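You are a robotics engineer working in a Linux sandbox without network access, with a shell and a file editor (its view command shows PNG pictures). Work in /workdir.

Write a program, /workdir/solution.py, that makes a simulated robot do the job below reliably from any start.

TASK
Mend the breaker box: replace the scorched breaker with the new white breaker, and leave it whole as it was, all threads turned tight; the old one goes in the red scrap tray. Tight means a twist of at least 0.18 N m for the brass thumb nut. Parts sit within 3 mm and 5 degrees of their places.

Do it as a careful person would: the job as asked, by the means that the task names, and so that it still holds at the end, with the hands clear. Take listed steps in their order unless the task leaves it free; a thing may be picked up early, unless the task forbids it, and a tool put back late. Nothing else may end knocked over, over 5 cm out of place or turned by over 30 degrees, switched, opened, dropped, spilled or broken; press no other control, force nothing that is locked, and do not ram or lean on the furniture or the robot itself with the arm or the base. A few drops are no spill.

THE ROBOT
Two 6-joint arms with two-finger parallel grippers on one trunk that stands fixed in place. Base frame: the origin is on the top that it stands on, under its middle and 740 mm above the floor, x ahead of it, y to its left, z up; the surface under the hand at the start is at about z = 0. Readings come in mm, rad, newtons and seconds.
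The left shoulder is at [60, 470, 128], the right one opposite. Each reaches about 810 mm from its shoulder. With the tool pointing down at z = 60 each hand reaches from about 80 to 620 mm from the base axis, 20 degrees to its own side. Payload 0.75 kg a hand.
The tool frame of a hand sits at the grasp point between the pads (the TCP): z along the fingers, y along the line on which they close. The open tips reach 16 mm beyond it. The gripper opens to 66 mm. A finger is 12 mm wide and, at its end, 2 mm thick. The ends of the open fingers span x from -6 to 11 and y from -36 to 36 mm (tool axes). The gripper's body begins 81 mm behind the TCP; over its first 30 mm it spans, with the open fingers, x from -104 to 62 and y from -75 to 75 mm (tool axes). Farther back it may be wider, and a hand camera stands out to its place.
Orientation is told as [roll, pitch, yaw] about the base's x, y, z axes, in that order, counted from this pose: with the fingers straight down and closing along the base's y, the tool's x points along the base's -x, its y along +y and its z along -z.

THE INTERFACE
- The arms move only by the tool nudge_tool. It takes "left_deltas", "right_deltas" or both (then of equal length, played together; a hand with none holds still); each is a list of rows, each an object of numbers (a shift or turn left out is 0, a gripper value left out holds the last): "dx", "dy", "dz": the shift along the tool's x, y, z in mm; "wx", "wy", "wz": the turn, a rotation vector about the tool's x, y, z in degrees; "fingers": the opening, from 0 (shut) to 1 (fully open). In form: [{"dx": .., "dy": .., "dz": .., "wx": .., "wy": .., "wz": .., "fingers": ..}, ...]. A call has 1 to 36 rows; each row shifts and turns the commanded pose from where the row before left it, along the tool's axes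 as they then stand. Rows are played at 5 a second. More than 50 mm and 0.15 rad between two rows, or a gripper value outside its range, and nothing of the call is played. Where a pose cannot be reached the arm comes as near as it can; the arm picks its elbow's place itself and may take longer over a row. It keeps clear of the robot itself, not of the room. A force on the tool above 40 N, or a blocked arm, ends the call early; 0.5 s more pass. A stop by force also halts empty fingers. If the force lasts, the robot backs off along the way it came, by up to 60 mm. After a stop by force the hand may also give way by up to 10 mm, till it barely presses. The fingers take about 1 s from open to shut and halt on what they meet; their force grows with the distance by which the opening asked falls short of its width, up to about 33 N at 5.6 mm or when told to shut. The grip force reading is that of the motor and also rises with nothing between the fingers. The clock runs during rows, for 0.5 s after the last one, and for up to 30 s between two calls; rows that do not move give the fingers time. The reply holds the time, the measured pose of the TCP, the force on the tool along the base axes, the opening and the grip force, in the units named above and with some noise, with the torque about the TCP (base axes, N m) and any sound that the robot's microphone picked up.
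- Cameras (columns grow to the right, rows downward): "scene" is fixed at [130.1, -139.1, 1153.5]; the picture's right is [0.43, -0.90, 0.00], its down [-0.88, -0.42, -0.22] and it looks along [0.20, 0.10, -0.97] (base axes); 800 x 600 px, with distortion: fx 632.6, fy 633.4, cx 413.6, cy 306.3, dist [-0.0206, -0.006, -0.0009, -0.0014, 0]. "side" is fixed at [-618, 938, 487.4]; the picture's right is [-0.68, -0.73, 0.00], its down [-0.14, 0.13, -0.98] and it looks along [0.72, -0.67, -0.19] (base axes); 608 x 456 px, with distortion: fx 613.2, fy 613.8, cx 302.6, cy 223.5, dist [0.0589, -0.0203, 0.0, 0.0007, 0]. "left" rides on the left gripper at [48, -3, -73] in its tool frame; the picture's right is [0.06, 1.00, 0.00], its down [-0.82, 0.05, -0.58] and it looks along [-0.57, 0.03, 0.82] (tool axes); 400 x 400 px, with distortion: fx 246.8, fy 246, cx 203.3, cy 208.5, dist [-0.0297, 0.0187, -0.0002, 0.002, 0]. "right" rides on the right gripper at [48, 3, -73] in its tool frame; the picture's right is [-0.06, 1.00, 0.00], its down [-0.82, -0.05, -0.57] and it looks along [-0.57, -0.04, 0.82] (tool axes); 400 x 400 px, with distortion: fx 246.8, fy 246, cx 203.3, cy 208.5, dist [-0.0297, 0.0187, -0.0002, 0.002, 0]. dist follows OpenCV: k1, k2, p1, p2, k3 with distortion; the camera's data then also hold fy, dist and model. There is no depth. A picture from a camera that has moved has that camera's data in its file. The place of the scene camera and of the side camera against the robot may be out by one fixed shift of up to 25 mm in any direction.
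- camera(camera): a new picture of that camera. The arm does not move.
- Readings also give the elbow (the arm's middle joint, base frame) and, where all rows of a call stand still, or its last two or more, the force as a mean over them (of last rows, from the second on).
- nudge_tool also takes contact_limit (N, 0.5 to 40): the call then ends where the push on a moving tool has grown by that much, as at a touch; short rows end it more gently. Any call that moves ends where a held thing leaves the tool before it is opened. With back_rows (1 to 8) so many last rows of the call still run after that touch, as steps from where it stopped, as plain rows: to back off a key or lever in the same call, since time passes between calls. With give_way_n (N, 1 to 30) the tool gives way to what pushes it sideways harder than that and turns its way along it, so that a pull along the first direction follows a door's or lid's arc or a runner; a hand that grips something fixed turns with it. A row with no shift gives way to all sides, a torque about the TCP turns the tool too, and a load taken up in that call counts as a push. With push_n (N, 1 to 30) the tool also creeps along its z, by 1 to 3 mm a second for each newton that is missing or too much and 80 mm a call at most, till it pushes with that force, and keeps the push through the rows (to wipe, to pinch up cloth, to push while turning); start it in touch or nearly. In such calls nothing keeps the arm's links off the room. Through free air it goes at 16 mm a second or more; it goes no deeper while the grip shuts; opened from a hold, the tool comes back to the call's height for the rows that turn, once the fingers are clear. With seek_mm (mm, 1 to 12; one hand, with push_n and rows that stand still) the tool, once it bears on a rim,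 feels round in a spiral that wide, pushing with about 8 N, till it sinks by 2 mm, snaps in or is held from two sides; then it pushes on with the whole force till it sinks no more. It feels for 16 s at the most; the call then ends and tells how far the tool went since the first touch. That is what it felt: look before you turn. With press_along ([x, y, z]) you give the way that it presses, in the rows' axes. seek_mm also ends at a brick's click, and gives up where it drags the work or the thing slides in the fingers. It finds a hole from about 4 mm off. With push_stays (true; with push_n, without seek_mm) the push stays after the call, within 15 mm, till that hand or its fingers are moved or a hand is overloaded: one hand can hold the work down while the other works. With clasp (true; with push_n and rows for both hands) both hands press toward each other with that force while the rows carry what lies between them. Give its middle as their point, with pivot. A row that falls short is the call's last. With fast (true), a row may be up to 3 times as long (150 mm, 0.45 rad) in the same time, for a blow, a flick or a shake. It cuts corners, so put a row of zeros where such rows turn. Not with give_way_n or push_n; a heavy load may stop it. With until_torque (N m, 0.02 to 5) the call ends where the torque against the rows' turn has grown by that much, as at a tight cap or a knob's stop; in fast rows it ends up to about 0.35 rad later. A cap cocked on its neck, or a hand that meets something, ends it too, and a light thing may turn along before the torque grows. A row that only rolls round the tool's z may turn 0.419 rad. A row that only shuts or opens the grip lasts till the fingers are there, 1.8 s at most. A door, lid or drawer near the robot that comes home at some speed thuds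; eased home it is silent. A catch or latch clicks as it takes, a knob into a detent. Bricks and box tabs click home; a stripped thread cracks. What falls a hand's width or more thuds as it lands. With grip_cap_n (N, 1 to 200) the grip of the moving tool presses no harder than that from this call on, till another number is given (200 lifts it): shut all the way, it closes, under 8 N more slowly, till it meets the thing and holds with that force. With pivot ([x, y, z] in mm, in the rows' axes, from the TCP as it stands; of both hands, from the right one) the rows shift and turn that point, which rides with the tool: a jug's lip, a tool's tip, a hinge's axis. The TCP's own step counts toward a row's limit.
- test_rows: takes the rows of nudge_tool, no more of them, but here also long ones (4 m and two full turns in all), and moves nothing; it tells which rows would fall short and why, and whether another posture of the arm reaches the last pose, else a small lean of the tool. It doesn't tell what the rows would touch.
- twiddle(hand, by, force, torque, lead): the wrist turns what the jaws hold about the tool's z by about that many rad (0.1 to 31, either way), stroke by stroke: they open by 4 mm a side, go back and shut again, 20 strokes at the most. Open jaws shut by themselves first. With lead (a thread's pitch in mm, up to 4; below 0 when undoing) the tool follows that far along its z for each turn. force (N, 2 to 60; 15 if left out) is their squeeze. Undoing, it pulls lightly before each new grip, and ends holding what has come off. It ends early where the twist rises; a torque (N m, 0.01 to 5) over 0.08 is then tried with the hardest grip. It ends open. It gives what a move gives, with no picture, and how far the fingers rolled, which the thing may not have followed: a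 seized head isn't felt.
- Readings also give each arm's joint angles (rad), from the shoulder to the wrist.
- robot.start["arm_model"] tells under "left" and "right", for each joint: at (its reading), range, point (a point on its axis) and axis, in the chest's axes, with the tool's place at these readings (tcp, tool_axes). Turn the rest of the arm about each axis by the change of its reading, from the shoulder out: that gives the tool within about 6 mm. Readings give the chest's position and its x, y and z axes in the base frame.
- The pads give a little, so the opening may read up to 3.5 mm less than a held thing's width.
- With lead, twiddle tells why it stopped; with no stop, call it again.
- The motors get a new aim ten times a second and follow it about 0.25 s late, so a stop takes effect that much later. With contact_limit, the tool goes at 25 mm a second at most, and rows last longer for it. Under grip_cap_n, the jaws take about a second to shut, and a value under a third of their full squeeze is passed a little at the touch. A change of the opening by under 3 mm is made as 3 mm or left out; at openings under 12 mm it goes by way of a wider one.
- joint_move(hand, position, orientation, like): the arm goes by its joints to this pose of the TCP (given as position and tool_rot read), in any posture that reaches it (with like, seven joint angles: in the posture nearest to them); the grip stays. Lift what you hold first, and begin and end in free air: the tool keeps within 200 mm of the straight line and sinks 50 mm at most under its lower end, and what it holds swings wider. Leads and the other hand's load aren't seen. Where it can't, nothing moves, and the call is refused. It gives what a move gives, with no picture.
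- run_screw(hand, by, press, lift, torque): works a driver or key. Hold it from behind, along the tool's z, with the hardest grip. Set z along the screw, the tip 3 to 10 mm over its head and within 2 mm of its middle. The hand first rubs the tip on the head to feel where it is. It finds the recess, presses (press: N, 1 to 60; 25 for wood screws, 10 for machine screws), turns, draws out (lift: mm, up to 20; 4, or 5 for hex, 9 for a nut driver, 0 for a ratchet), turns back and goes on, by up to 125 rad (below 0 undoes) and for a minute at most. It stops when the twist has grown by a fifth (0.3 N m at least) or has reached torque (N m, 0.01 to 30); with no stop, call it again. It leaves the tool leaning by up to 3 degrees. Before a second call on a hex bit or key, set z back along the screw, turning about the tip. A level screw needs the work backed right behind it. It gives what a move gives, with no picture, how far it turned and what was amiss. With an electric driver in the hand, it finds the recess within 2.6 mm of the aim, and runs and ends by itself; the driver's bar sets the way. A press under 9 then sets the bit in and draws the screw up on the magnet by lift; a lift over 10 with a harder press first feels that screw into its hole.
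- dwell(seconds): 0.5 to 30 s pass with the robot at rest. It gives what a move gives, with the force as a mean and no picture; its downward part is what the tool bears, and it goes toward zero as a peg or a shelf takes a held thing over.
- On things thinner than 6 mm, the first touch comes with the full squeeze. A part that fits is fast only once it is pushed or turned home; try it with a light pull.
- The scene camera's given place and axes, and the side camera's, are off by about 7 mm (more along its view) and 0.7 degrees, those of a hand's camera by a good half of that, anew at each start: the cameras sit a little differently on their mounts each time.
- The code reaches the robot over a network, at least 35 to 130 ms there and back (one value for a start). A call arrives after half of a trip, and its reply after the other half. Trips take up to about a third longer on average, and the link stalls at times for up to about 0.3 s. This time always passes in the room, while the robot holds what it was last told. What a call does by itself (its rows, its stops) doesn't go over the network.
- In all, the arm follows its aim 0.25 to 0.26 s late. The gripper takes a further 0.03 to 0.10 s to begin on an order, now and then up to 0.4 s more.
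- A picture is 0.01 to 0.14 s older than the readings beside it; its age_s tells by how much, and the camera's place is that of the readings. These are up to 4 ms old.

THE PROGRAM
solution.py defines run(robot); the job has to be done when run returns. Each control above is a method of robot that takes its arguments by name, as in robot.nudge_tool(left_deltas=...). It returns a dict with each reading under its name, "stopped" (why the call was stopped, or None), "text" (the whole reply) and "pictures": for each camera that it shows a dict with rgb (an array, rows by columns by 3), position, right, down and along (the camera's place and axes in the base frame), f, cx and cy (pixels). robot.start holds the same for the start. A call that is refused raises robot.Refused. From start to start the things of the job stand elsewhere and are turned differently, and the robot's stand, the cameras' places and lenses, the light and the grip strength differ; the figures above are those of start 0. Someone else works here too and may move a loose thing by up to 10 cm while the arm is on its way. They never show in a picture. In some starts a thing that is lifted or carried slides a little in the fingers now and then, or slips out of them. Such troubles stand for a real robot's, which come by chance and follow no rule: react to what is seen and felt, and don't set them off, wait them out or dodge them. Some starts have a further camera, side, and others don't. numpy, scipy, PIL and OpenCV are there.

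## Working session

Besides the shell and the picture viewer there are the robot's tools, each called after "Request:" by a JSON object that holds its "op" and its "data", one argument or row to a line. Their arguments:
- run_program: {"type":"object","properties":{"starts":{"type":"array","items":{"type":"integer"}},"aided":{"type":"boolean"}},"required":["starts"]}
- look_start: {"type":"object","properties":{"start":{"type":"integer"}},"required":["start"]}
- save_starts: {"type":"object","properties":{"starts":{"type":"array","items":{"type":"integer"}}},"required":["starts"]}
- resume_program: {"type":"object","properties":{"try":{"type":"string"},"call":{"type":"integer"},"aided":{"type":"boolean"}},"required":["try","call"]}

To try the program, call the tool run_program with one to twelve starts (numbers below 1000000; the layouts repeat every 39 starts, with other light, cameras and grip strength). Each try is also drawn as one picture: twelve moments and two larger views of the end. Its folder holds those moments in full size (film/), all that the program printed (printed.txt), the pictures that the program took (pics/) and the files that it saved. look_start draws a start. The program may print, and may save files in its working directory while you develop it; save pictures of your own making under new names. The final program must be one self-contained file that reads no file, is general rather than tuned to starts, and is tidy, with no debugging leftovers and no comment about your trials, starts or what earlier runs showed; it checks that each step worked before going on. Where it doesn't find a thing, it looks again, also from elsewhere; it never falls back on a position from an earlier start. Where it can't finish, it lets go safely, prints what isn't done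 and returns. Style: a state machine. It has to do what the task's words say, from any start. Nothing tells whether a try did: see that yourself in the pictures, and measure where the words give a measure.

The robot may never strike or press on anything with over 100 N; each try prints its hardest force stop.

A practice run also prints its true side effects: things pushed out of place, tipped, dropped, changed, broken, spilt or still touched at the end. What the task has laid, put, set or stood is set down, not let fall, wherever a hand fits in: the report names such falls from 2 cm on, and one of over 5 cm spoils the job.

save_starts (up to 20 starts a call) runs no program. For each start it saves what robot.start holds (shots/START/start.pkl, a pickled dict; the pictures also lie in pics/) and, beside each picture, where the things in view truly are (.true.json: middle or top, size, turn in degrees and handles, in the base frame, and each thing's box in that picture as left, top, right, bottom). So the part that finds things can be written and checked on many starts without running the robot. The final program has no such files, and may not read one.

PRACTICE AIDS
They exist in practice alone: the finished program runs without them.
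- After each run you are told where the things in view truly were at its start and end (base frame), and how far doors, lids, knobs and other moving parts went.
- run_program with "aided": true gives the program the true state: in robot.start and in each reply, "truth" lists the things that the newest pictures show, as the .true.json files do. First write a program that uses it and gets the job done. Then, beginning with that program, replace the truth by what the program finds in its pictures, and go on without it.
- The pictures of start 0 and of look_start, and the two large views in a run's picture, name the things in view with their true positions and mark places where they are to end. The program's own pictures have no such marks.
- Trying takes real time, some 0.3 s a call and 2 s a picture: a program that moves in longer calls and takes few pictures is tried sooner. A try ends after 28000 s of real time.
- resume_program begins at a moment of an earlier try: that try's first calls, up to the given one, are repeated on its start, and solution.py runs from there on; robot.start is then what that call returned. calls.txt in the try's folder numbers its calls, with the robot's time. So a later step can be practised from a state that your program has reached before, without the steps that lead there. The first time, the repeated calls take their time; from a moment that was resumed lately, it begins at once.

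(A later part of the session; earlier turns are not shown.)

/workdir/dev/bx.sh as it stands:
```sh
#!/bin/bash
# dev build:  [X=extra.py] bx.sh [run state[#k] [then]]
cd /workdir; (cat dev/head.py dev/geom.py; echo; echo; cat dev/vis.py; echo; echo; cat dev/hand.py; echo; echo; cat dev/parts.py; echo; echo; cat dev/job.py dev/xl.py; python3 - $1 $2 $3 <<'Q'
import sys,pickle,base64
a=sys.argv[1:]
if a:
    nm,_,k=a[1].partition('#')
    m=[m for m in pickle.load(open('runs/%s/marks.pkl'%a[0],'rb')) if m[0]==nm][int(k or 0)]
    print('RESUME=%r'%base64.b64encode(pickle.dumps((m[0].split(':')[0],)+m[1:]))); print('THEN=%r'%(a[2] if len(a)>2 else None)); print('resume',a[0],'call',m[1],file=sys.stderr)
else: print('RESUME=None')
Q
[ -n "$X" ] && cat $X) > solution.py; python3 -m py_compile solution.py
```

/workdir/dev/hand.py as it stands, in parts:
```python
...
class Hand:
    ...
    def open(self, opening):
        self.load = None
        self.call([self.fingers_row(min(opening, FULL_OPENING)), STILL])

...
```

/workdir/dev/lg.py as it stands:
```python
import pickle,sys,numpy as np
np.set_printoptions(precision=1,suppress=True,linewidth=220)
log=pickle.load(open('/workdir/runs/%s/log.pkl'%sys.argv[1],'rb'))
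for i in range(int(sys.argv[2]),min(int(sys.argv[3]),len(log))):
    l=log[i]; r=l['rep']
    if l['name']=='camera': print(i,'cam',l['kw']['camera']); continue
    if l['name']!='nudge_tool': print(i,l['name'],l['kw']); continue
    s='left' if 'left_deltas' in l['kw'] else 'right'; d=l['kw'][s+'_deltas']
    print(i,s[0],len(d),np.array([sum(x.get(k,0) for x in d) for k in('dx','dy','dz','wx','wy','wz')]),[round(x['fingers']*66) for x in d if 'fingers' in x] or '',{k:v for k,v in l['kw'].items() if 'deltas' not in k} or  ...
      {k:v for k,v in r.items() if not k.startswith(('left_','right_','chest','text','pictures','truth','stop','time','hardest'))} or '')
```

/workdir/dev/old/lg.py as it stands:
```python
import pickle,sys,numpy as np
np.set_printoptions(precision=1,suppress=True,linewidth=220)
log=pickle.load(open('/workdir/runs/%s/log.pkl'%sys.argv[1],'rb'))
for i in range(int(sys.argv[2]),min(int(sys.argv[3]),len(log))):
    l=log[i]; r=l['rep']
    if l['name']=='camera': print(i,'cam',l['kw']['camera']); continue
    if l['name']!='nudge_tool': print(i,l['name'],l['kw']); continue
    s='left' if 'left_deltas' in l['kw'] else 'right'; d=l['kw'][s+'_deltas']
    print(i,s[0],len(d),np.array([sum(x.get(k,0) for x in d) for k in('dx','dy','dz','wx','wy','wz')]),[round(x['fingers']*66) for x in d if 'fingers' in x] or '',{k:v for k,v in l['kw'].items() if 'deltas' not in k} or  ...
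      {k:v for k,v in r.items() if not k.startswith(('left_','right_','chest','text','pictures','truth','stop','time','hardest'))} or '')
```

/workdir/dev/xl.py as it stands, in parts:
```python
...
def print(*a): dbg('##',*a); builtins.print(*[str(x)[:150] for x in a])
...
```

```bash
cd /workdir; sed -i 's/if not k.startswith((.left_.,.right_.,/if not k.startswith(("left joints","right joints","left_","right_",/' dev/lg.py; python3 dev/lg.py 018_start2 608 631 | cut -c1-190; echo; python3 dev/lg.py 018_start2 719 722 | cut -c1-190;  python3 dev/lg.py 018_start2 762 790 | cut -c1-190; python3 - <<'P'
import pickle
log=pickle.load(open('runs/018_start2/log.pkl','rb'))
for i in range(596,790):
    t=[(x['centre'],x['yaw']) for x in log[i]['rep'].get('truth',[]) if 'nut' in x['name']]
    if t and log[i]['name']=='camera' and (i<632 or i>700): print(i,t)
P
```

```text
608 r 34 [  4.4  -1.7  -5.1   0.3   0.9 189.9] [0] {'grip_cap_n': 200.0, 'until_torque': 0.12} -> [316.4, -125.4, 97.7] [ 1.9  1.3 23.9] F [-3.6, -5.0, -0.3] tz -0.03 w 23.9 931.9  
609 r 2 [0. 0. 0. 0. 0. 0.] [34]  -> [317.0, -125.2, 97.9] [ 1.9  1.1 23.4] F [0.7, 0.5, -2.1] tz -0.03 w 33.8 933.0  
610 cam right
611 r 10 [   0.     0.     0.     0.     0.  -190.1] [34]  -> [317.8, -125.2, 98.1] [  -2.1   -0.7 -147. ] F [-1.7, -1.6, -2.9] tz 0.02 w 33.8 935.9  
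612 r 1 [-3.9  0.6  6.9  0.1 -0.7  0.2]   -> [316.7, -125.0, 95.9] [  -2.3   -0.8 -146.9] F [3.0, 4.6, 1.9] tz 0.0 w 33.8 936.6  
613 r 34 [  3.8  -0.5  -4.8   0.    0.7 190.2] [0] {'grip_cap_n': 200.0, 'until_torque': 0.12} -> [311.3, -126.8, 96.2] [ 1.7  2.3 26.1] F [-7.4, -8.7, 1.6] tz 0.36 w 22.0 945.4  
614 r 2 [0. 0. 0. 0. 0. 0.] [34]  -> [315.9, -125.0, 96.7] [ 2.   1.2 23.3] F [-3.3, -4.4, -2.7] tz 0.0 w 34.2 946.6  
615 cam right
616 r 10 [   0.     0.     0.     0.     0.  -190.2] [34]  -> [317.2, -124.5, 97.1] [  -2.4   -0.7 -147. ] F [-0.4, -0.2, -0.7] tz -0.02 w 34.2 949.4  
617 r 34 [  0.6  -0.2  -1.3   0.1   0.1 190.3] [0] {'grip_cap_n': 200.0, 'until_torque': 0.12} -> [317.7, -124.2, 98.2] [  -1.9   -1.4 -169.2] F [-3.8, -2.9, 0.5] tz -0.15 w 23.9 952.1 stopp
618 r 2 [0. 0. 0. 0. 0. 0.] [34]  -> [317.7, -124.3, 98.2] [  -1.9   -1.3 -168.4] F [0.6, 0.0, 0.1] tz -0.05 w 33.8 953.2  
619 cam right
620 r 6 [  0.    0.    0.    0.    0.  120.2]   -> [316.6, -124.3, 98.3] [ 2.3 -0.8 72.1] F [-2.8, -3.9, -1.2] tz 0.01 w 33.8 955.9  
621 cam right
622 r 1 [-3.3  0.  10.   0.7  0.5 -1.3]   -> [317.5, -122.2, 91.4] [ 1.9 -0.6 72.5] F [-2.3, -4.3, 1.6] tz -0.02 w 33.8 956.9  
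623 r 1 [ -0.7   0.5 -12.    0.5  -1.5  -0.1]   -> [318.8, -121.4, 93.1] [ 1.4 -1.1 72.7] F [5.4, 6.2, -2.0] tz 0.04 w 33.8 957.6  
624 r 3 [ 1.  -0.7  5.1 -0.3  0.7 -0.4] [0] {'grip_cap_n': 200.0} -> [318.6, -121.1, 93.3] [ 1.3 -1.2 72.9] F [-0.3, 1.1, 0.0] tz -0.04 w 24.7 959.6  
625 r 4 [0. 0. 0. 0. 0. 3.]   -> [318.6, -121.1, 93.3] [ 1.2 -1.2 72.6] F [0.1, 1.1, -0.5] tz 0.33 w 24.7 961.0  
626 r 4 [0. 0. 0. 0. 0. 3.]   -> [318.7, -121.3, 93.3] [ 1.3 -1.1 69.7] F [2.7, 1.5, -0.3] tz 0.36 w 24.7 962.3  
627 r 1 [-0.1  0.2 -0.2  0.1 -0.1 -3. ]   -> [318.7, -121.3, 93.3] [ 1.3 -1.1 69.6] F [4.2, 5.4, -0.3] tz -0.09 w 24.7 963.1  
628 r 2 [0. 0. 0. 0. 0. 0.] [34]  -> [318.7, -121.4, 93.3] [ 1.3 -1.1 70.3] F [3.7, 5.4, -0.1] tz -0.01 w 33.8 964.2  
629 r 4 [ -1.9   1.9 -35.    0.3  -1.2  -0.5]   -> [317.1, -122.9, 120.3] [ 1.4 -1.3 70.6] F [0.0, 0.8, -4.9] tz 0.04 w 33.8 965.6  
630 r 5 [  2.2  -2.6   8.4  -0.4   1.6 -21.9]   -> [317.7, -123.1, 122.7] [ 0.7 -1.4 92.8] F [-4.9, -6.1, -1.3] tz -0.02 w 33.8 967.2  

719 l 10 [   0.     0.     0.     0.     0.  -190.2] [34]  -> [313.8, 37.5, 99.1] [  4.2   0.7 104.2] F [-1.4, 1.4, -0.9] tz -0.01 w 33.8 1099.0  
720 l 1 [ 1.2 -0.4 -0.   0.1  0.3 -0. ]   -> [314.2, 36.2, 99.2] [  4.1   1.1 104.5] F [0.4, -0.3, 0.2] tz -0.02 w 33.8 1099.8  
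721 l 34 [ -0.8   0.3  -0.   -0.1  -0.2 190.1] [0] {'grip_cap_n': 200.0, 'until_torque': 0.12} -> [314.4, 36.2, 99.1] [ 1.9  3.8 56. ] F [0.3, 0.6, -0.2] tz -0.03 w 24.3 1104.5 stopped in ro
762 l 10 [   0.     0.     0.     0.     0.  -190.3] [34]  -> [314.9, 35.7, 98.1] [  3.2   1.6 104.4] F [3.0, -4.0, 0.2] tz 0.04 w 33.8 1159.9  
763 l 1 [-1.3 -0.3 -0.   0.1 -0.4  0. ]   -> [314.7, 37.4, 98.0] [  3.2   1.2 104.9] F [-0.7, 1.8, -2.3] tz 0.0 w 33.8 1160.6  
764 l 34 [  0.8   0.   -0.   -0.    0.3 189.8] [0] {'grip_cap_n': 200.0, 'until_torque': 0.12} -> [315.4, 40.7, 97.9] [ -3.4  -1.  -81. ] F [2.9, -3.0, 2.1] tz 0.59 w 23.6 1171.0  
765 l 2 [0. 0. 0. 0. 0. 0.] [34]  -> [314.4, 38.7, 98.0] [ -3.1  -1.6 -84.9] F [-0.3, 1.8, -0.4] tz 0.03 w 34.6 1172.2  
766 cam left
767 l 10 [   0.     0.     0.     0.     0.  -189.6] [34]  -> [315.3, 37.4, 98.2] [  3.2   1.4 104.1] F [3.7, -5.0, 0.4] tz 0.0 w 34.6 1175.2  
768 l 1 [ 2.5 -0.8 -0.   0.2  0.7 -0. ]   -> [315.9, 36.6, 98.3] [  3.1   1.7 104.2] F [-2.0, 2.2, -1.2] tz -0.02 w 34.6 1176.0  
769 l 1 [ 0.4 -0.1 -0.   0.   0.1 -0. ]   -> [316.3, 36.1, 98.4] [  3.    1.8 104.3] F [-1.8, 1.7, -1.1] tz -0.07 w 34.6 1176.8  
770 l 1 [-0.  -0.   0.   0.  -0.   0.6]   -> [316.8, 34.6, 98.4] [  2.9   2.2 104. ] F [3.0, -3.0, 0.2] tz 0.01 w 34.6 1177.5  
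771 l 1 [-3.8  0.3  4.1 -0.1 -0.8 -0.4]   -> [316.0, 37.1, 95.2] [  2.9   1.7 104. ] F [5.0, -7.9, 1.2] tz -0.04 w 34.6 1178.3  
772 l 34 [  2.1  -0.8  -2.1   0.1   0.6 190.2] [0] {'grip_cap_n': 200.0, 'until_torque': 0.12} -> [296.9, 31.9, 95.4] [-1.7  3.9 -3.7] F [-5.5, 8.1, -2.1] tz -0.01 w 0.0 1185.4 stopped in ro
773 l 2 [0. 0. 0. 0. 0. 0.] [34]  -> [296.8, 31.3, 95.3] [-1.9  3.8 -3.4] F [1.4, -2.8, 0.7] tz -0.03 w 33.8 1186.8  
774 cam left
775 l 2 [ 0.   0.   0.   0.   0.  35.8]   -> [293.8, 34.5, 95.2] [ -3.2   3.3 -36.8] F [-3.1, 3.7, 8.0] tz 0.32 w 35.0 1188.1  
776 cam left
777 l 1 [-16.5  16.8  -1.7   0.3  -2.9  -2.5]   -> [294.2, 34.3, 95.1] [ -3.5   2.6 -35.8] F [-13.0, 11.4, 14.5] tz 0.55 w 35.0 1189.1  
778 l 1 [-11.4   9.7  -0.9   0.4  -2.1  -0.5]   -> [294.7, 33.5, 95.5] [ -3.7   2.5 -35.2] F [-1.1, 1.8, -1.8] tz 0.05 w 34.2 1190.1 stopped in row 1 (left hand): the force on the tool passe
779 l 4 [-0.  0.  0. -0.  0.  0.]   -> [294.6, 33.5, 95.5] [ -3.7   2.5 -35.2] F [-2.3, 4.2, -1.1] tz 0.05 w 34.2 1191.5  
780 l 2 [0. 0. 0. 0. 0. 0.] [44]  -> [294.8, 33.0, 95.5] [ -3.8   2.4 -35.2] F [1.3, -3.5, 0.7] tz -0.02 w 44.1 1192.6  
781 l 5 [ -1.6  -1.2 -40.1   0.3  -1.   -0.4]   -> [297.3, 33.5, 123.1] [ -3.7   2.8 -35. ] F [0.4, -0.4, -6.2] tz -0.04 w 44.1 1194.2  
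782 l 11 [ -9.1  17.8 -15.2  -1.3   0.7  53.2]   -> [318.2, 36.2, 152.3] [ -3.3  -1.7 -87.7] F [-7.8, 12.7, -4.5] tz 0.05 w 44.1 1197.0  
783 l 2 [0. 0. 0. 0. 0. 0.] [34]  -> [318.7, 36.2, 151.8] [ -3.2  -1.5 -88.1] F [-7.2, 12.9, -4.5] tz 0.01 w 34.2 1198.1  
784 cam left
785 l 3 [-2.4 -6.1 20.4 -0.9 -2.2  1.4]   -> [314.4, 31.8, 122.7] [ -2.7  -2.8 -89. ] F [9.3, -13.4, 1.9] tz -0.01 w 34.2 1199.5  
786 cam left
787 l 1 [ 4.3  5.3  4.9 -0.1  0.1 -0.3]   -> [317.5, 36.0, 115.8] [ -2.8  -2.7 -89.1] F [9.6, -14.6, 0.8] tz 0.03 w 34.2 1200.6  
788 l 1 [-2.  -0.6 -0.   0.2 -0.6 -0.1]   -> [317.7, 34.9, 115.9] [ -2.8  -3.1 -89. ] F [5.4, -9.3, -0.5] tz -0.02 w 34.2 1201.4  
789 l 1 [-0.3 -0.4 -0.   0.1 -0.1 -0. ]   -> [316.7, 34.5, 116.3] [ -3.   -3.3 -89. ] F [3.4, -6.9, -1.5] tz 0.03 w 34.2 1202.2  
599 [([319.0, 112.0, 20.0], -21.0), ([318.0, -127.0, 83.0], 179.0)]
605 [([319.0, 112.0, 20.0], -21.0), ([318.0, -127.0, 82.0], -145.0)]
610 [([319.0, 112.0, 20.0], -21.0), ([318.0, -127.0, 81.0], 24.0)]
615 [([319.0, 112.0, 20.0], -21.0), ([319.0, -126.0, 81.0], -96.0)]
619 [([319.0, 112.0, 20.0], -21.0), ([319.0, -126.0, 81.0], -96.0)]
621 [([319.0, 112.0, 20.0], -21.0), ([319.0, -126.0, 81.0], -96.0)]
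631 [([319.0, 112.0, 20.0], -21.0), ([319.0, -126.0, 81.0], -97.0)]
705 [([317.0, 37.0, 84.0], 102.0), ([319.0, -125.0, 81.0], -96.0)]
709 [([317.0, 37.0, 83.0], 139.0), ([319.0, -125.0, 81.0], -96.0)]
714 [([317.0, 37.0, 83.0], 176.0), ([319.0, -125.0, 81.0], -96.0)]
718 [([317.0, 37.0, 82.0], -14.0), ([319.0, -125.0, 81.0], -96.0)]
723 [([317.0, 37.0, 82.0], -62.0), ([319.0, -125.0, 81.0], -96.0)]
725 [([317.0, 37.0, 82.0], -62.0), ([319.0, -125.0, 81.0], -96.0)]
747 [([317.0, 37.0, 82.0], -107.0), ([319.0, -125.0, 81.0], -96.0)]
753 [([317.0, 37.0, 82.0], -107.0), ([319.0, -125.0, 81.0], -96.0)]
755 [([317.0, 37.0, 82.0], -107.0), ([319.0, -125.0, 81.0], -96.0)]
761 [([317.0, 37.0, 81.0], 61.0), ([319.0, -125.0, 81.0], -96.0)]
766 [([319.0, 36.0, 81.0], -70.0), ([319.0, -126.0, 81.0], -97.0)]
774 [([319.0, 36.0, 81.0], -71.0), ([319.0, -126.0, 81.0], -97.0)]
776 [([319.0, 36.0, 81.0], -71.0), ([319.0, -126.0, 81.0], -97.0)]
784 [([320.0, 35.0, 81.0], -70.0), ([320.0, -127.0, 81.0], -97.0)]
786 [([320.0, 35.0, 81.0], -70.0), ([320.0, -127.0, 81.0], -97.0)]
```

```bash
cd /workdir && wc -l dev/*.py dev/bx.sh && cat dev/head.py dev/geom.py dev/vis.py
```

```text
   59 dev/dv.py
  103 dev/geom.py
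  358 dev/hand.py
   16 dev/head.py
  491 dev/job.py
   10 dev/lg.py
   13 dev/mont.py
  277 dev/parts.py
  323 dev/vis.py
  102 dev/xl.py
   12 dev/bx.sh
 1764 total
"""Replace the scorched breaker in the breaker box.

The thumb nuts, the cover and the busbar come off and are parked, the scorched breaker goes into the scrap tray, and
the box is built up again round the new breaker.  The arms are soft, so every close move is corrected by the hand's
camera, which fits edge models of the parts to its pictures.  The state machine is the class Job at the end.
"""
import collections
import functools
import itertools
import math

import cv2
import numpy as np
from scipy.optimize import least_squares
from scipy.spatial.transform import Rotation

# --------------------------------------------------------------------------
# Poses are 4 x 4 matrices in mm.  A twist is [shift, rotation vector].
# --------------------------------------------------------------------------
TOOL_DOWN = np.diag([-1.0, 1.0, -1.0])
inv = np.linalg.inv


def pose(place=(0, 0, 0), axes=None):
    T = np.eye(4)
    T[:3, 3] = place
    if axes is not None:
        T[:3, :3] = axes
    return T


def turn(vector):
    return Rotation.from_rotvec(vector).as_matrix()


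def turn_vector(axes):
    return Rotation.from_matrix(axes).as_rotvec()


def turned(x=0.0, y=0.0, z=0.0):
    """A pure turn, by a rotation vector in degrees."""
    return pose(axes=turn(np.radians((x, y, z))))


def flat(x, y, z, yaw=0.0):
    """Pose of a level thing; yaw in degrees."""
    return pose((x, y, z)) @ turned(z=yaw)


def hand_pose(x, y, z, yaw):
    """Tool pose with the fingers down."""
    return flat(x, y, z, yaw) @ pose(axes=TOOL_DOWN)


def apply(T, points):
    return np.asarray(points, float) @ T[:3, :3].T + T[:3, 3]


def from_twist(v):
    return pose(v[:3], turn(v[3:]))


def to_twist(T):
    return np.r_[T[:3, 3], turn_vector(T[:3, :3])]


def raised(T, height):
    return pose((0, 0, height)) @ T


def backed(T, distance):
    """A tool pose drawn back along its fingers."""
    return T @ pose((0, 0, -distance))


def swung(T, point, vector):
    """T turned about a point by a rotation vector, both in the frame that T is given in."""
    return pose(point, turn(vector)) @ pose(-np.asarray(point, float)) @ T


def yaw_of(T):
    return math.degrees(math.atan2(T[1, 0] - T[0, 1], T[0, 0] + T[1, 1]))


def hand_yaw(T):
    return yaw_of(T @ pose(axes=TOOL_DOWN))


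def tilt_of(T):
    return math.degrees(math.acos(np.clip(T[2, 2], -1, 1)))


def hand_tilt(T):
    return 180 - tilt_of(T)


def apart(one, other):
    """Distance and angle in degrees between two poses."""
    twist = to_twist(inv(one) @ other)
    return np.linalg.norm(twist[:3]), math.degrees(np.linalg.norm(twist[3:]))


def wrap(degrees):
    return (degrees + 180) % 360 - 180


def spread(shift, angle):
    """Standard deviations of a twist, from mm and degrees."""
    return np.r_[np.broadcast_to(shift, 3), np.radians(np.broadcast_to(angle, 3))]


def unit(vectors):
    return vectors / np.maximum(np.linalg.norm(vectors, axis=-1, keepdims=True), 1e-9)


def lattice(*ranges):
    return np.array(list(itertools.product(*ranges)), float)


# --------------------------------------------------------------------------
# Seeing: colours tell where a thing may be, its edges tell how it lies.
# --------------------------------------------------------------------------
TEAL, TABLE = (75, 110, 113), (186, 169, 145)          # the board and the table top


class Solid:
    """A rigid thing of blocks (x0, x1, y0, y1, z0, z1, colour) and upright drums (x, y, r, z0, z1, colour)."""

    def __init__(self, blocks=(), drums=()):
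        self.drums = list(drums)
        self.low = np.array([block[0:6:2] for block in blocks], float).reshape(-1, 3)
        self.high = np.array([block[1:6:2] for block in blocks], float).reshape(-1, 3)
        self.colours = np.array([piece[-1] for piece in (*blocks, *drums)], float)
        self.hulls, points, tangents = [], [], []
        for low, high in zip(self.low, self.high):
            self.hulls.append(lattice(*zip(low, high)))
            for axis, length in enumerate(high - low):
                count = int(length / min(3.0, 1.0 + length / 12)) if length > 2.5 else 0
                for corner in ((0, 0), (0, 1), (1, 0), (1, 1)):
                    edge = np.tile(np.where(np.insert(corner, axis, 0), high, low), (count, 1))
                    edge[:, axis] += length * (np.arange(count) + 0.5) / max(count, 1)
                    points.append(edge)
                    tangents.append(np.tile(np.eye(3)[axis], (count, 1)))
        for x, y, radius, z0, z1, _ in drums:
            angle = np.linspace(0, 2 * math.pi, 48 if radius > 5.5 else 12, endpoint=False)
            for z in (z0, z1):
                points.append(np.c_[x + radius * np.cos(angle), y + radius * np.sin(angle), np.full(len(angle), z)])
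                tangents.append(np.c_[-np.sin(angle), np.cos(angle), np.zeros(len(angle))])
            self.hulls.append(np.vstack(points[-2:]))
        self.points, self.tangents = np.vstack(points), np.vstack(tangents)

    def cast(self, eye, rays):
        """For each ray: its parameter at the first hit (inf for none), and the colour and the normal there."""
        rays = np.where(np.abs(rays) < 1e-9, 1e-9, rays)
        one, other = (self.low - eye) / rays[:, None], (self.high - eye) / rays[:, None]
        enter, leave = np.minimum(one, other), np.maximum(one, other).min(2)
        normals, enter = [-np.eye(3)[enter.argmax(2)] * np.sign(rays)[:, None]], enter.max(2)
        hits = [np.where((enter < leave) & (enter > 0), enter, np.inf)]
        for x, y, radius, z0, z1, _ in self.drums:
            offset = eye[:2] - (x, y)
            a, b = (rays[:, :2] ** 2).sum(1), rays[:, :2] @ offset
            square = b * b - a * (offset @ offset - radius ** 2)
            root = np.sqrt(np.maximum(square, 0))
            one, other = (z0 - eye[2]) / rays[:, 2], (z1 - eye[2]) / rays[:, 2]
            cap, wall = np.minimum(one, other), (-b - root) / a
            enter, leave = np.maximum(cap, wall), np.minimum(np.maximum(one, other), (-b + root) / a)
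            hits.append(np.where((square > 0) & (enter < leave) & (enter > 0), enter, np.inf)[:, None])
            outward = np.c_[unit(offset + wall[:, None] * rays[:, :2]), np.zeros(len(rays))]
            normals.append(np.where((cap > wall)[:, None], -np.sign(rays) * (0, 0, 1), outward)[:, None])
        hits = np.hstack(hits)
        row, first = np.arange(len(rays)), hits.argmin(1)
        return hits[row, first], self.colours[first], np.hstack(normals)[row, first]


class Group:
    """Several (solid, pose) that act as one solid."""

    def __init__(self, placed):
        self.placed = list(placed)

    def points(self):
        return np.vstack([apply(T, solid.points) for solid, T in self.placed])

    def tangents(self):
        return np.vstack([solid.tangents @ T[:3, :3].T for solid, T in self.placed])

    def hulls(self):
        return [apply(T, hull) for solid, T in self.placed for hull in solid.hulls]

    def colours(self):
        return [colour for solid, _ in self.placed for colour in solid.colours]

    def cast(self, eye, rays):
        near, colour, normal = np.full(len(rays), np.inf), np.zeros((len(rays), 3)), np.zeros((len(rays), 3))
        for solid, T in self.placed:
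            hit, paint, facing = solid.cast(apply(inv(T), eye), rays @ T[:3, :3])
            nearer = hit < near
            near[nearer], colour[nearer], normal[nearer] = hit[nearer], paint[nearer], facing[nearer] @ T[:3, :3].T
        return near, colour, normal


def chroma(rgb):
    rgb = np.asarray(rgb, np.float32) + 8
    return np.log(rgb[..., 0::2] / rgb[..., 1:2])


def tinted(tints, colour, slack=0.0):
    """Which of these chromas pass for a colour; strong colours vary more."""
    wanted = chroma(colour)
    return np.linalg.norm(tints - wanted, axis=-1) < 0.075 + 0.3 * np.linalg.norm(wanted) + slack


class View:
    """One picture with the pose of its camera; free marks the pixels that the hand does not hide."""

    def __init__(self, picture, camera=None):
        self.smooth = cv2.GaussianBlur(picture["rgb"].astype(np.float32), (0, 0), 0.6)
        self.focal = np.array([picture["f"], picture.get("fy", picture["f"])])
        self.centre = np.array([picture["cx"], picture["cy"]])
        self.dist = np.array(picture.get("dist", np.zeros(5)), float)
        axes = Rotation.from_matrix(np.array([picture[k] for k in ("right", "down", "along")]).T).as_matrix()
        self.camera = pose(picture["position"], axes) if camera is None else camera
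        self.free = np.zeros(self.smooth.shape[:2], np.uint8)
        self.free[4:-4, 4:-4] = 1

    @property
    def eye(self):
        return self.camera[:3, 3]

    def project(self, points):
        local = apply(inv(self.camera), points)
        x, y = np.clip(local[:, :2] / np.maximum(local[:, 2:], 1.0), -2, 2).T
        k1, k2, p1, p2 = self.dist[:4]
        square = x * x + y * y
        gain = 1 + k1 * square + k2 * square ** 2
        bent = np.c_[x * gain + 2 * p1 * x * y + p2 * (square + 2 * x * x),
                     y * gain + 2 * p2 * x * y + p1 * (square + 2 * y * y)]
        return np.where(local[:, 2:] > 5, bent * self.focal + self.centre, -1000.0)

    def ray(self, pixel):
        matrix = np.array([[self.focal[0], 0, self.centre[0]], [0, self.focal[1], self.centre[1]], [0, 0, 1]])
        plane = cv2.undistortPoints(np.asarray(pixel, float).reshape(1, 1, 2), matrix, self.dist).ravel()
        return self.camera[:3, :3] @ np.r_[plane, 1.0]

    def pixels_per_mm(self, point):
        return self.focal[0] / np.linalg.norm(point - self.eye)

    def read(self, image, pixels):
        """The values of an image of the picture's size; 0 outside of it."""
        column, row = np.round(pixels).astype(int).T
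        inside = (column >= 0) & (row >= 0) & (column < image.shape[1]) & (row < image.shape[0])
        return image[row * inside, column * inside] * inside

    def shadow(self, hulls, margin=0):
        """The pixels that these convex hulls cover, and a margin round them."""
        covered = np.zeros_like(self.free)
        for hull in hulls:
            pixels = self.project(hull)
            pixels = pixels[pixels[:, 0] > -1000]
            if len(pixels) > 2:
                cv2.fillConvexPoly(covered, cv2.convexHull(np.round(pixels).astype(np.int32)), 1)
        return cv2.dilate(covered, np.ones((2 * margin + 1,) * 2, np.uint8)) > 0

    def balanced(self):
        """Chroma and brightness without the camera's cast and exposure, going by the board and the table."""
        tints, light = chroma(cv2.GaussianBlur(self.smooth, (0, 0), 0.8)), self.smooth.mean(2)
        usable = (self.free > 0) & (light > 40)
        counts = np.histogram2d(*tints[usable].T, bins=np.linspace(-0.81, 0.81, 82))[0]
        counts = np.sqrt(cv2.GaussianBlur(counts, (0, 0), 1.5))
        casts = lattice(range(-10, 11), range(-10, 11)).astype(int)
        score = sum(weight * counts[tuple((casts + np.round(chroma(colour) / 0.02).astype(int) + 40).T)]
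                    for colour, weight in ((TEAL, 1.0), (TABLE, 0.7), ((200, 200, 200), 0.4)))
        tints = tints - 0.02 * casts[(score * (1 - (casts ** 2).sum(1) / 500)).argmax()]
        gains = np.concatenate([light[usable & tinted(tints, colour)] / np.mean(colour) for colour in (TEAL, TABLE)])
        return tints, light / (np.percentile(gains, 65) if len(gains) else 1.0)

    def shows(self, colour, slack=0.0):
        tints, light = self.balanced
        return tinted(tints, colour, slack) & (light > np.mean(colour) * (0.62 if np.ptp(colour) < 20 else 0.3))

    def colours_at(self, pixels):
        pixels = pixels.astype(np.float32)
        return cv2.remap(self.smooth, pixels[..., 0], pixels[..., 1], cv2.INTER_LINEAR,
                         borderMode=cv2.BORDER_REPLICATE)

    def normals(self, points, tangents):
        pixels = self.project(points)
        along = unit(self.project(points + 0.1 * tangents) - pixels)
        return pixels, along[:, ::-1] * (1, -1)

    def steps(self, pixels, normals, reach):
        """Colour steps across the edges: offsets along the normals, the step and the mean brightness there."""
        offsets = np.arange(-reach - 1, reach + 1.01, 0.5)
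        line = pixels[:, None] + offsets[:, None] * normals[:, None]
        along = (normals[:, ::-1] * (1, -1))[:, None]
        profile = sum(self.colours_at(line + k * along) for k in (-1.2, 0, 1.2)) / 3
        return offsets[1:-1], profile[:, 2:] - profile[:, :-2], profile[:, 1:-1].mean(2)


class Outline:
    """Those edge points of a solid that a view should show, with the colour step expected across each."""

    def __init__(self, view, solid, T, others=(), most=2500):
        scene = Group([(solid, T), *others])
        points, tangents = apply(T, solid.points), solid.tangents @ T[:3, :3].T
        index = np.flatnonzero(view.read(view.free, view.project(points)))
        index = index[::len(index) // most + 1]
        rays = points[index] - view.eye
        index = index[scene.cast(view.eye, rays)[0] > 1 - 0.25 / np.linalg.norm(rays, axis=1)]
        rays = points[index] - view.eye
        distance = np.linalg.norm(rays, axis=1)
        across = np.cross(tangents[index], unit(rays))
        clear = np.linalg.norm(across, axis=1) > 0.3
        across = unit(across) * 1.3 * distance[:, None] / view.focal[0]
        near, colour, normal = map(np.array, zip(*(scene.cast(view.eye, rays + k * across) for k in (-1, 1))))
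        colour[np.isinf(near)], normal[np.isinf(near)] = TABLE, (0, 0, 1)
        step = colour[1] - colour[0]
        lit = np.diff(colour * (0.6 + 0.4 * np.maximum(normal[..., 2:], 0)), axis=0)[0]
        gap = np.ptp(np.minimum(near, 9), axis=0) * distance
        keep = clear & ((np.linalg.norm(step, axis=1) > 45) | ((normal[0] * normal[1]).sum(1) < 0.7) | (gap > 12))
        index = index[keep]
        self.points, self.tangents = solid.points[index], solid.tangents[index]
        pixels, normals = view.normals(points[index], tangents[index])
        side = np.sign(((view.project(points[index] + across[keep]) - pixels) * normals).sum(1))
        self.sure = ((np.linalg.norm(lit, axis=1) > 60) & ((step * lit).sum(1) >= 0))[keep]
        self.step = unit(lit[keep]) * (side * self.sure)[:, None]

    def place(self, view, T):
        return view.normals(apply(T, self.points), self.tangents @ T[:3, :3].T)

    def edges(self, view, T, reach):
        """Up to three picture edges near each point: pixels, normals, their offsets and their worth."""
        pixels, normals = self.place(view, T)
        offsets, steps, brightness = view.steps(pixels, normals, reach)
        size = np.linalg.norm(steps, axis=2)
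        agrees = (steps * self.step[:, None]).sum(2) / np.maximum(size, 1e-6)
        gain = np.where(self.sure[:, None], np.clip(0.6 + agrees, 0, 1), 0.8) / (brightness + 40)
        before, here, after = size[:, :-2], size[:, 1:-1], size[:, 2:]
        worth = np.clip((here * gain[:, 1:-1] - 0.02) / 0.08, 0, 1) * ((here >= before) & (here > after))
        best = np.argsort(-worth * (1 + here / 1000) * (1 - 0.3 * np.abs(offsets[1:-1]) / reach), axis=1)[:, :3]
        place = offsets[1:-1] + 0.25 * (before - after) / np.minimum(before - 2 * here + after, -1e-6)
        return pixels, normals, np.take_along_axis(place, best, 1), np.take_along_axis(worth, best, 1)


Fit = collections.namedtuple("Fit", "pose share count")   # count edge points were found, this share of those expected
PROBES = np.diag(spread(0.01, 0.005))


def merit(found):
    return found.share * found.count / (found.count + 25)


def fit(view, solid, T, doubt, others=(), pivot=None, reaches=(8, 5, 3, 2)):
    """Refine the pose T of a solid, which is right within doubt: a twist about the pivot, or about itself."""
    pivot = T if pivot is None else pivot
    carried, twist = inv(pivot) @ T, np.zeros(6)
    for reach in reaches:
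        outline = Outline(view, solid, T, others)
        if len(outline.points) < 10:
            return Fit(T, 0.0, 0)
        pixels, normals, offsets, worth = outline.edges(view, T, reach)

        def moved(v):
            return ((view.project(apply(pivot @ from_twist(v) @ carried, outline.points)) - pixels) * normals).sum(1)

        slope = np.stack([(moved(twist + probe) - moved(twist)) / probe.sum() for probe in PROBES], 1)
        for width in np.geomspace(0.6 * reach, max(0.2 * reach, 0.6), 5):
            misses = offsets - moved(twist)[:, None]
            weights = worth / (1 + (misses / width) ** 2) ** 2
            row, choice = np.arange(len(misses)), weights.argmax(1)
            miss, weight = misses[row, choice], weights[row, choice] / (1.5 * width) ** 2
            normal = slope.T @ (slope * weight[:, None]) + np.diag(doubt ** -2.0)
            twist = twist + np.linalg.solve(normal, slope.T @ (weight * miss) - twist / doubt ** 2)
        T = pivot @ from_twist(twist) @ carried
    found = (np.abs(miss) < 0.9) & (worth[row, choice] > 0.1)
    return Fit(T, found.mean(), int(found.sum()))


def search(view, solid, guesses, reach, others, slack):
    """Slide guessed poses, turned wrong by up to slack degrees, over the picture by up to reach mm.

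    Gives (score, pose, middle of its outline, shift in pixels) for each, the best first.
    """
    points = apply(guesses[0], solid.points)
    scale = view.pixels_per_mm(points.mean(0))
    coarse = np.clip(scale * np.linalg.norm(points.std(0)) * math.radians(slack) / 1.6, 1.0, 5.0)
    small = cv2.resize(cv2.GaussianBlur(view.smooth, (0, 0), coarse), None, fx=1 / coarse, fy=1 / coarse)
    free = cv2.resize(view.free.astype(np.float32), small.shape[1::-1], interpolation=cv2.INTER_AREA) > 0.99
    gain = (free / (small.mean(2) + 40))[..., None].astype(np.float32)
    span = int(min(reach * scale, 130) / coarse) + 1
    slopes = [np.pad(cv2.Sobel(small, cv2.CV_32F, *order) * gain / 8, ((span + 1,) * 2, (span + 1,) * 2, (0, 0)))
              for order in ((1, 0), (0, 1))]
    results = []
    for T in guesses:
        outline = Outline(view, solid, T, others, most=600)
        if len(outline.points) < 10:
            continue
        pixels, normals = outline.place(view, T)
        score = np.zeros((2 * span + 1,) * 2, np.float32)
        for pixel, normal, sure, wanted in zip(pixels, normals.astype(np.float32), outline.sure, outline.step):
            column, row = np.round((pixel + 0.5) / coarse + 0.5).astype(int)
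            window = np.s_[row:row + 2 * span + 1, column:column + 2 * span + 1]
            step = normal[0] * slopes[0][window] + normal[1] * slopes[1][window]
            score += np.clip(step @ wanted.astype(np.float32), -0.02, 0.05) if sure else 0.5 * np.minimum(np.abs(step).max(2), 0.05)
        shift = (np.array(np.unravel_index(score.argmax(), score.shape))[::-1] - span) * coarse
        results.append((score.max() / (len(pixels) + 20), T, apply(T, outline.points).mean(0), shift))
    return sorted(results, key=lambda result: -result[0])


def align(view, solid, guesses, doubt, reach, others=(), pivot=None, slack=3.0, keep=2):
    """The best fit that begins from any of the guesses, each slid to where it matches the picture."""
    best = Fit(guesses[0], 0.0, 0)
    for _, T, middle, shift in search(view, solid, guesses, reach, others, slack)[:keep]:
        about = T if pivot is None else pivot
        local, twist = apply(inv(about), [middle]), np.zeros(6)
        wanted = view.project([middle])[0] + shift
        for _ in range(3):
            at = np.array([view.project(apply(about @ from_twist(twist + v), local))[0] for v in (np.zeros(6), *PROBES)])
            slope = ((at[1:] - at[0]) / PROBES.sum(1)[:, None]).T * doubt
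            twist = twist + doubt * np.linalg.lstsq(slope, wanted - at[0], rcond=None)[0]
        T = about @ from_twist(twist) @ inv(about) @ T
        found = fit(view, solid, T, doubt, others, pivot, (12, 8, 5, 3, 2))
        best = max(best, fit(view, solid, found.pose, doubt, others, pivot, (4, 2)), key=merit)
    return best


def track(view, solid, T, doubt, reach, others=(), pivot=None, turns=((0, 0, 0),), enough=0.7):
    """Fit a solid near T; if too small a share of it fits, also try it slid by up to reach mm and turned."""
    near = fit(view, solid, T, doubt, others, pivot)
    if near.share > enough:
        return near
    about = T if pivot is None else pivot
    guesses = [about @ turned(*each) @ inv(about) @ T for each in turns]
    far = align(view, solid, guesses, doubt, reach, others, pivot)
    return far if merit(far) > merit(near) + 0.06 else near
```

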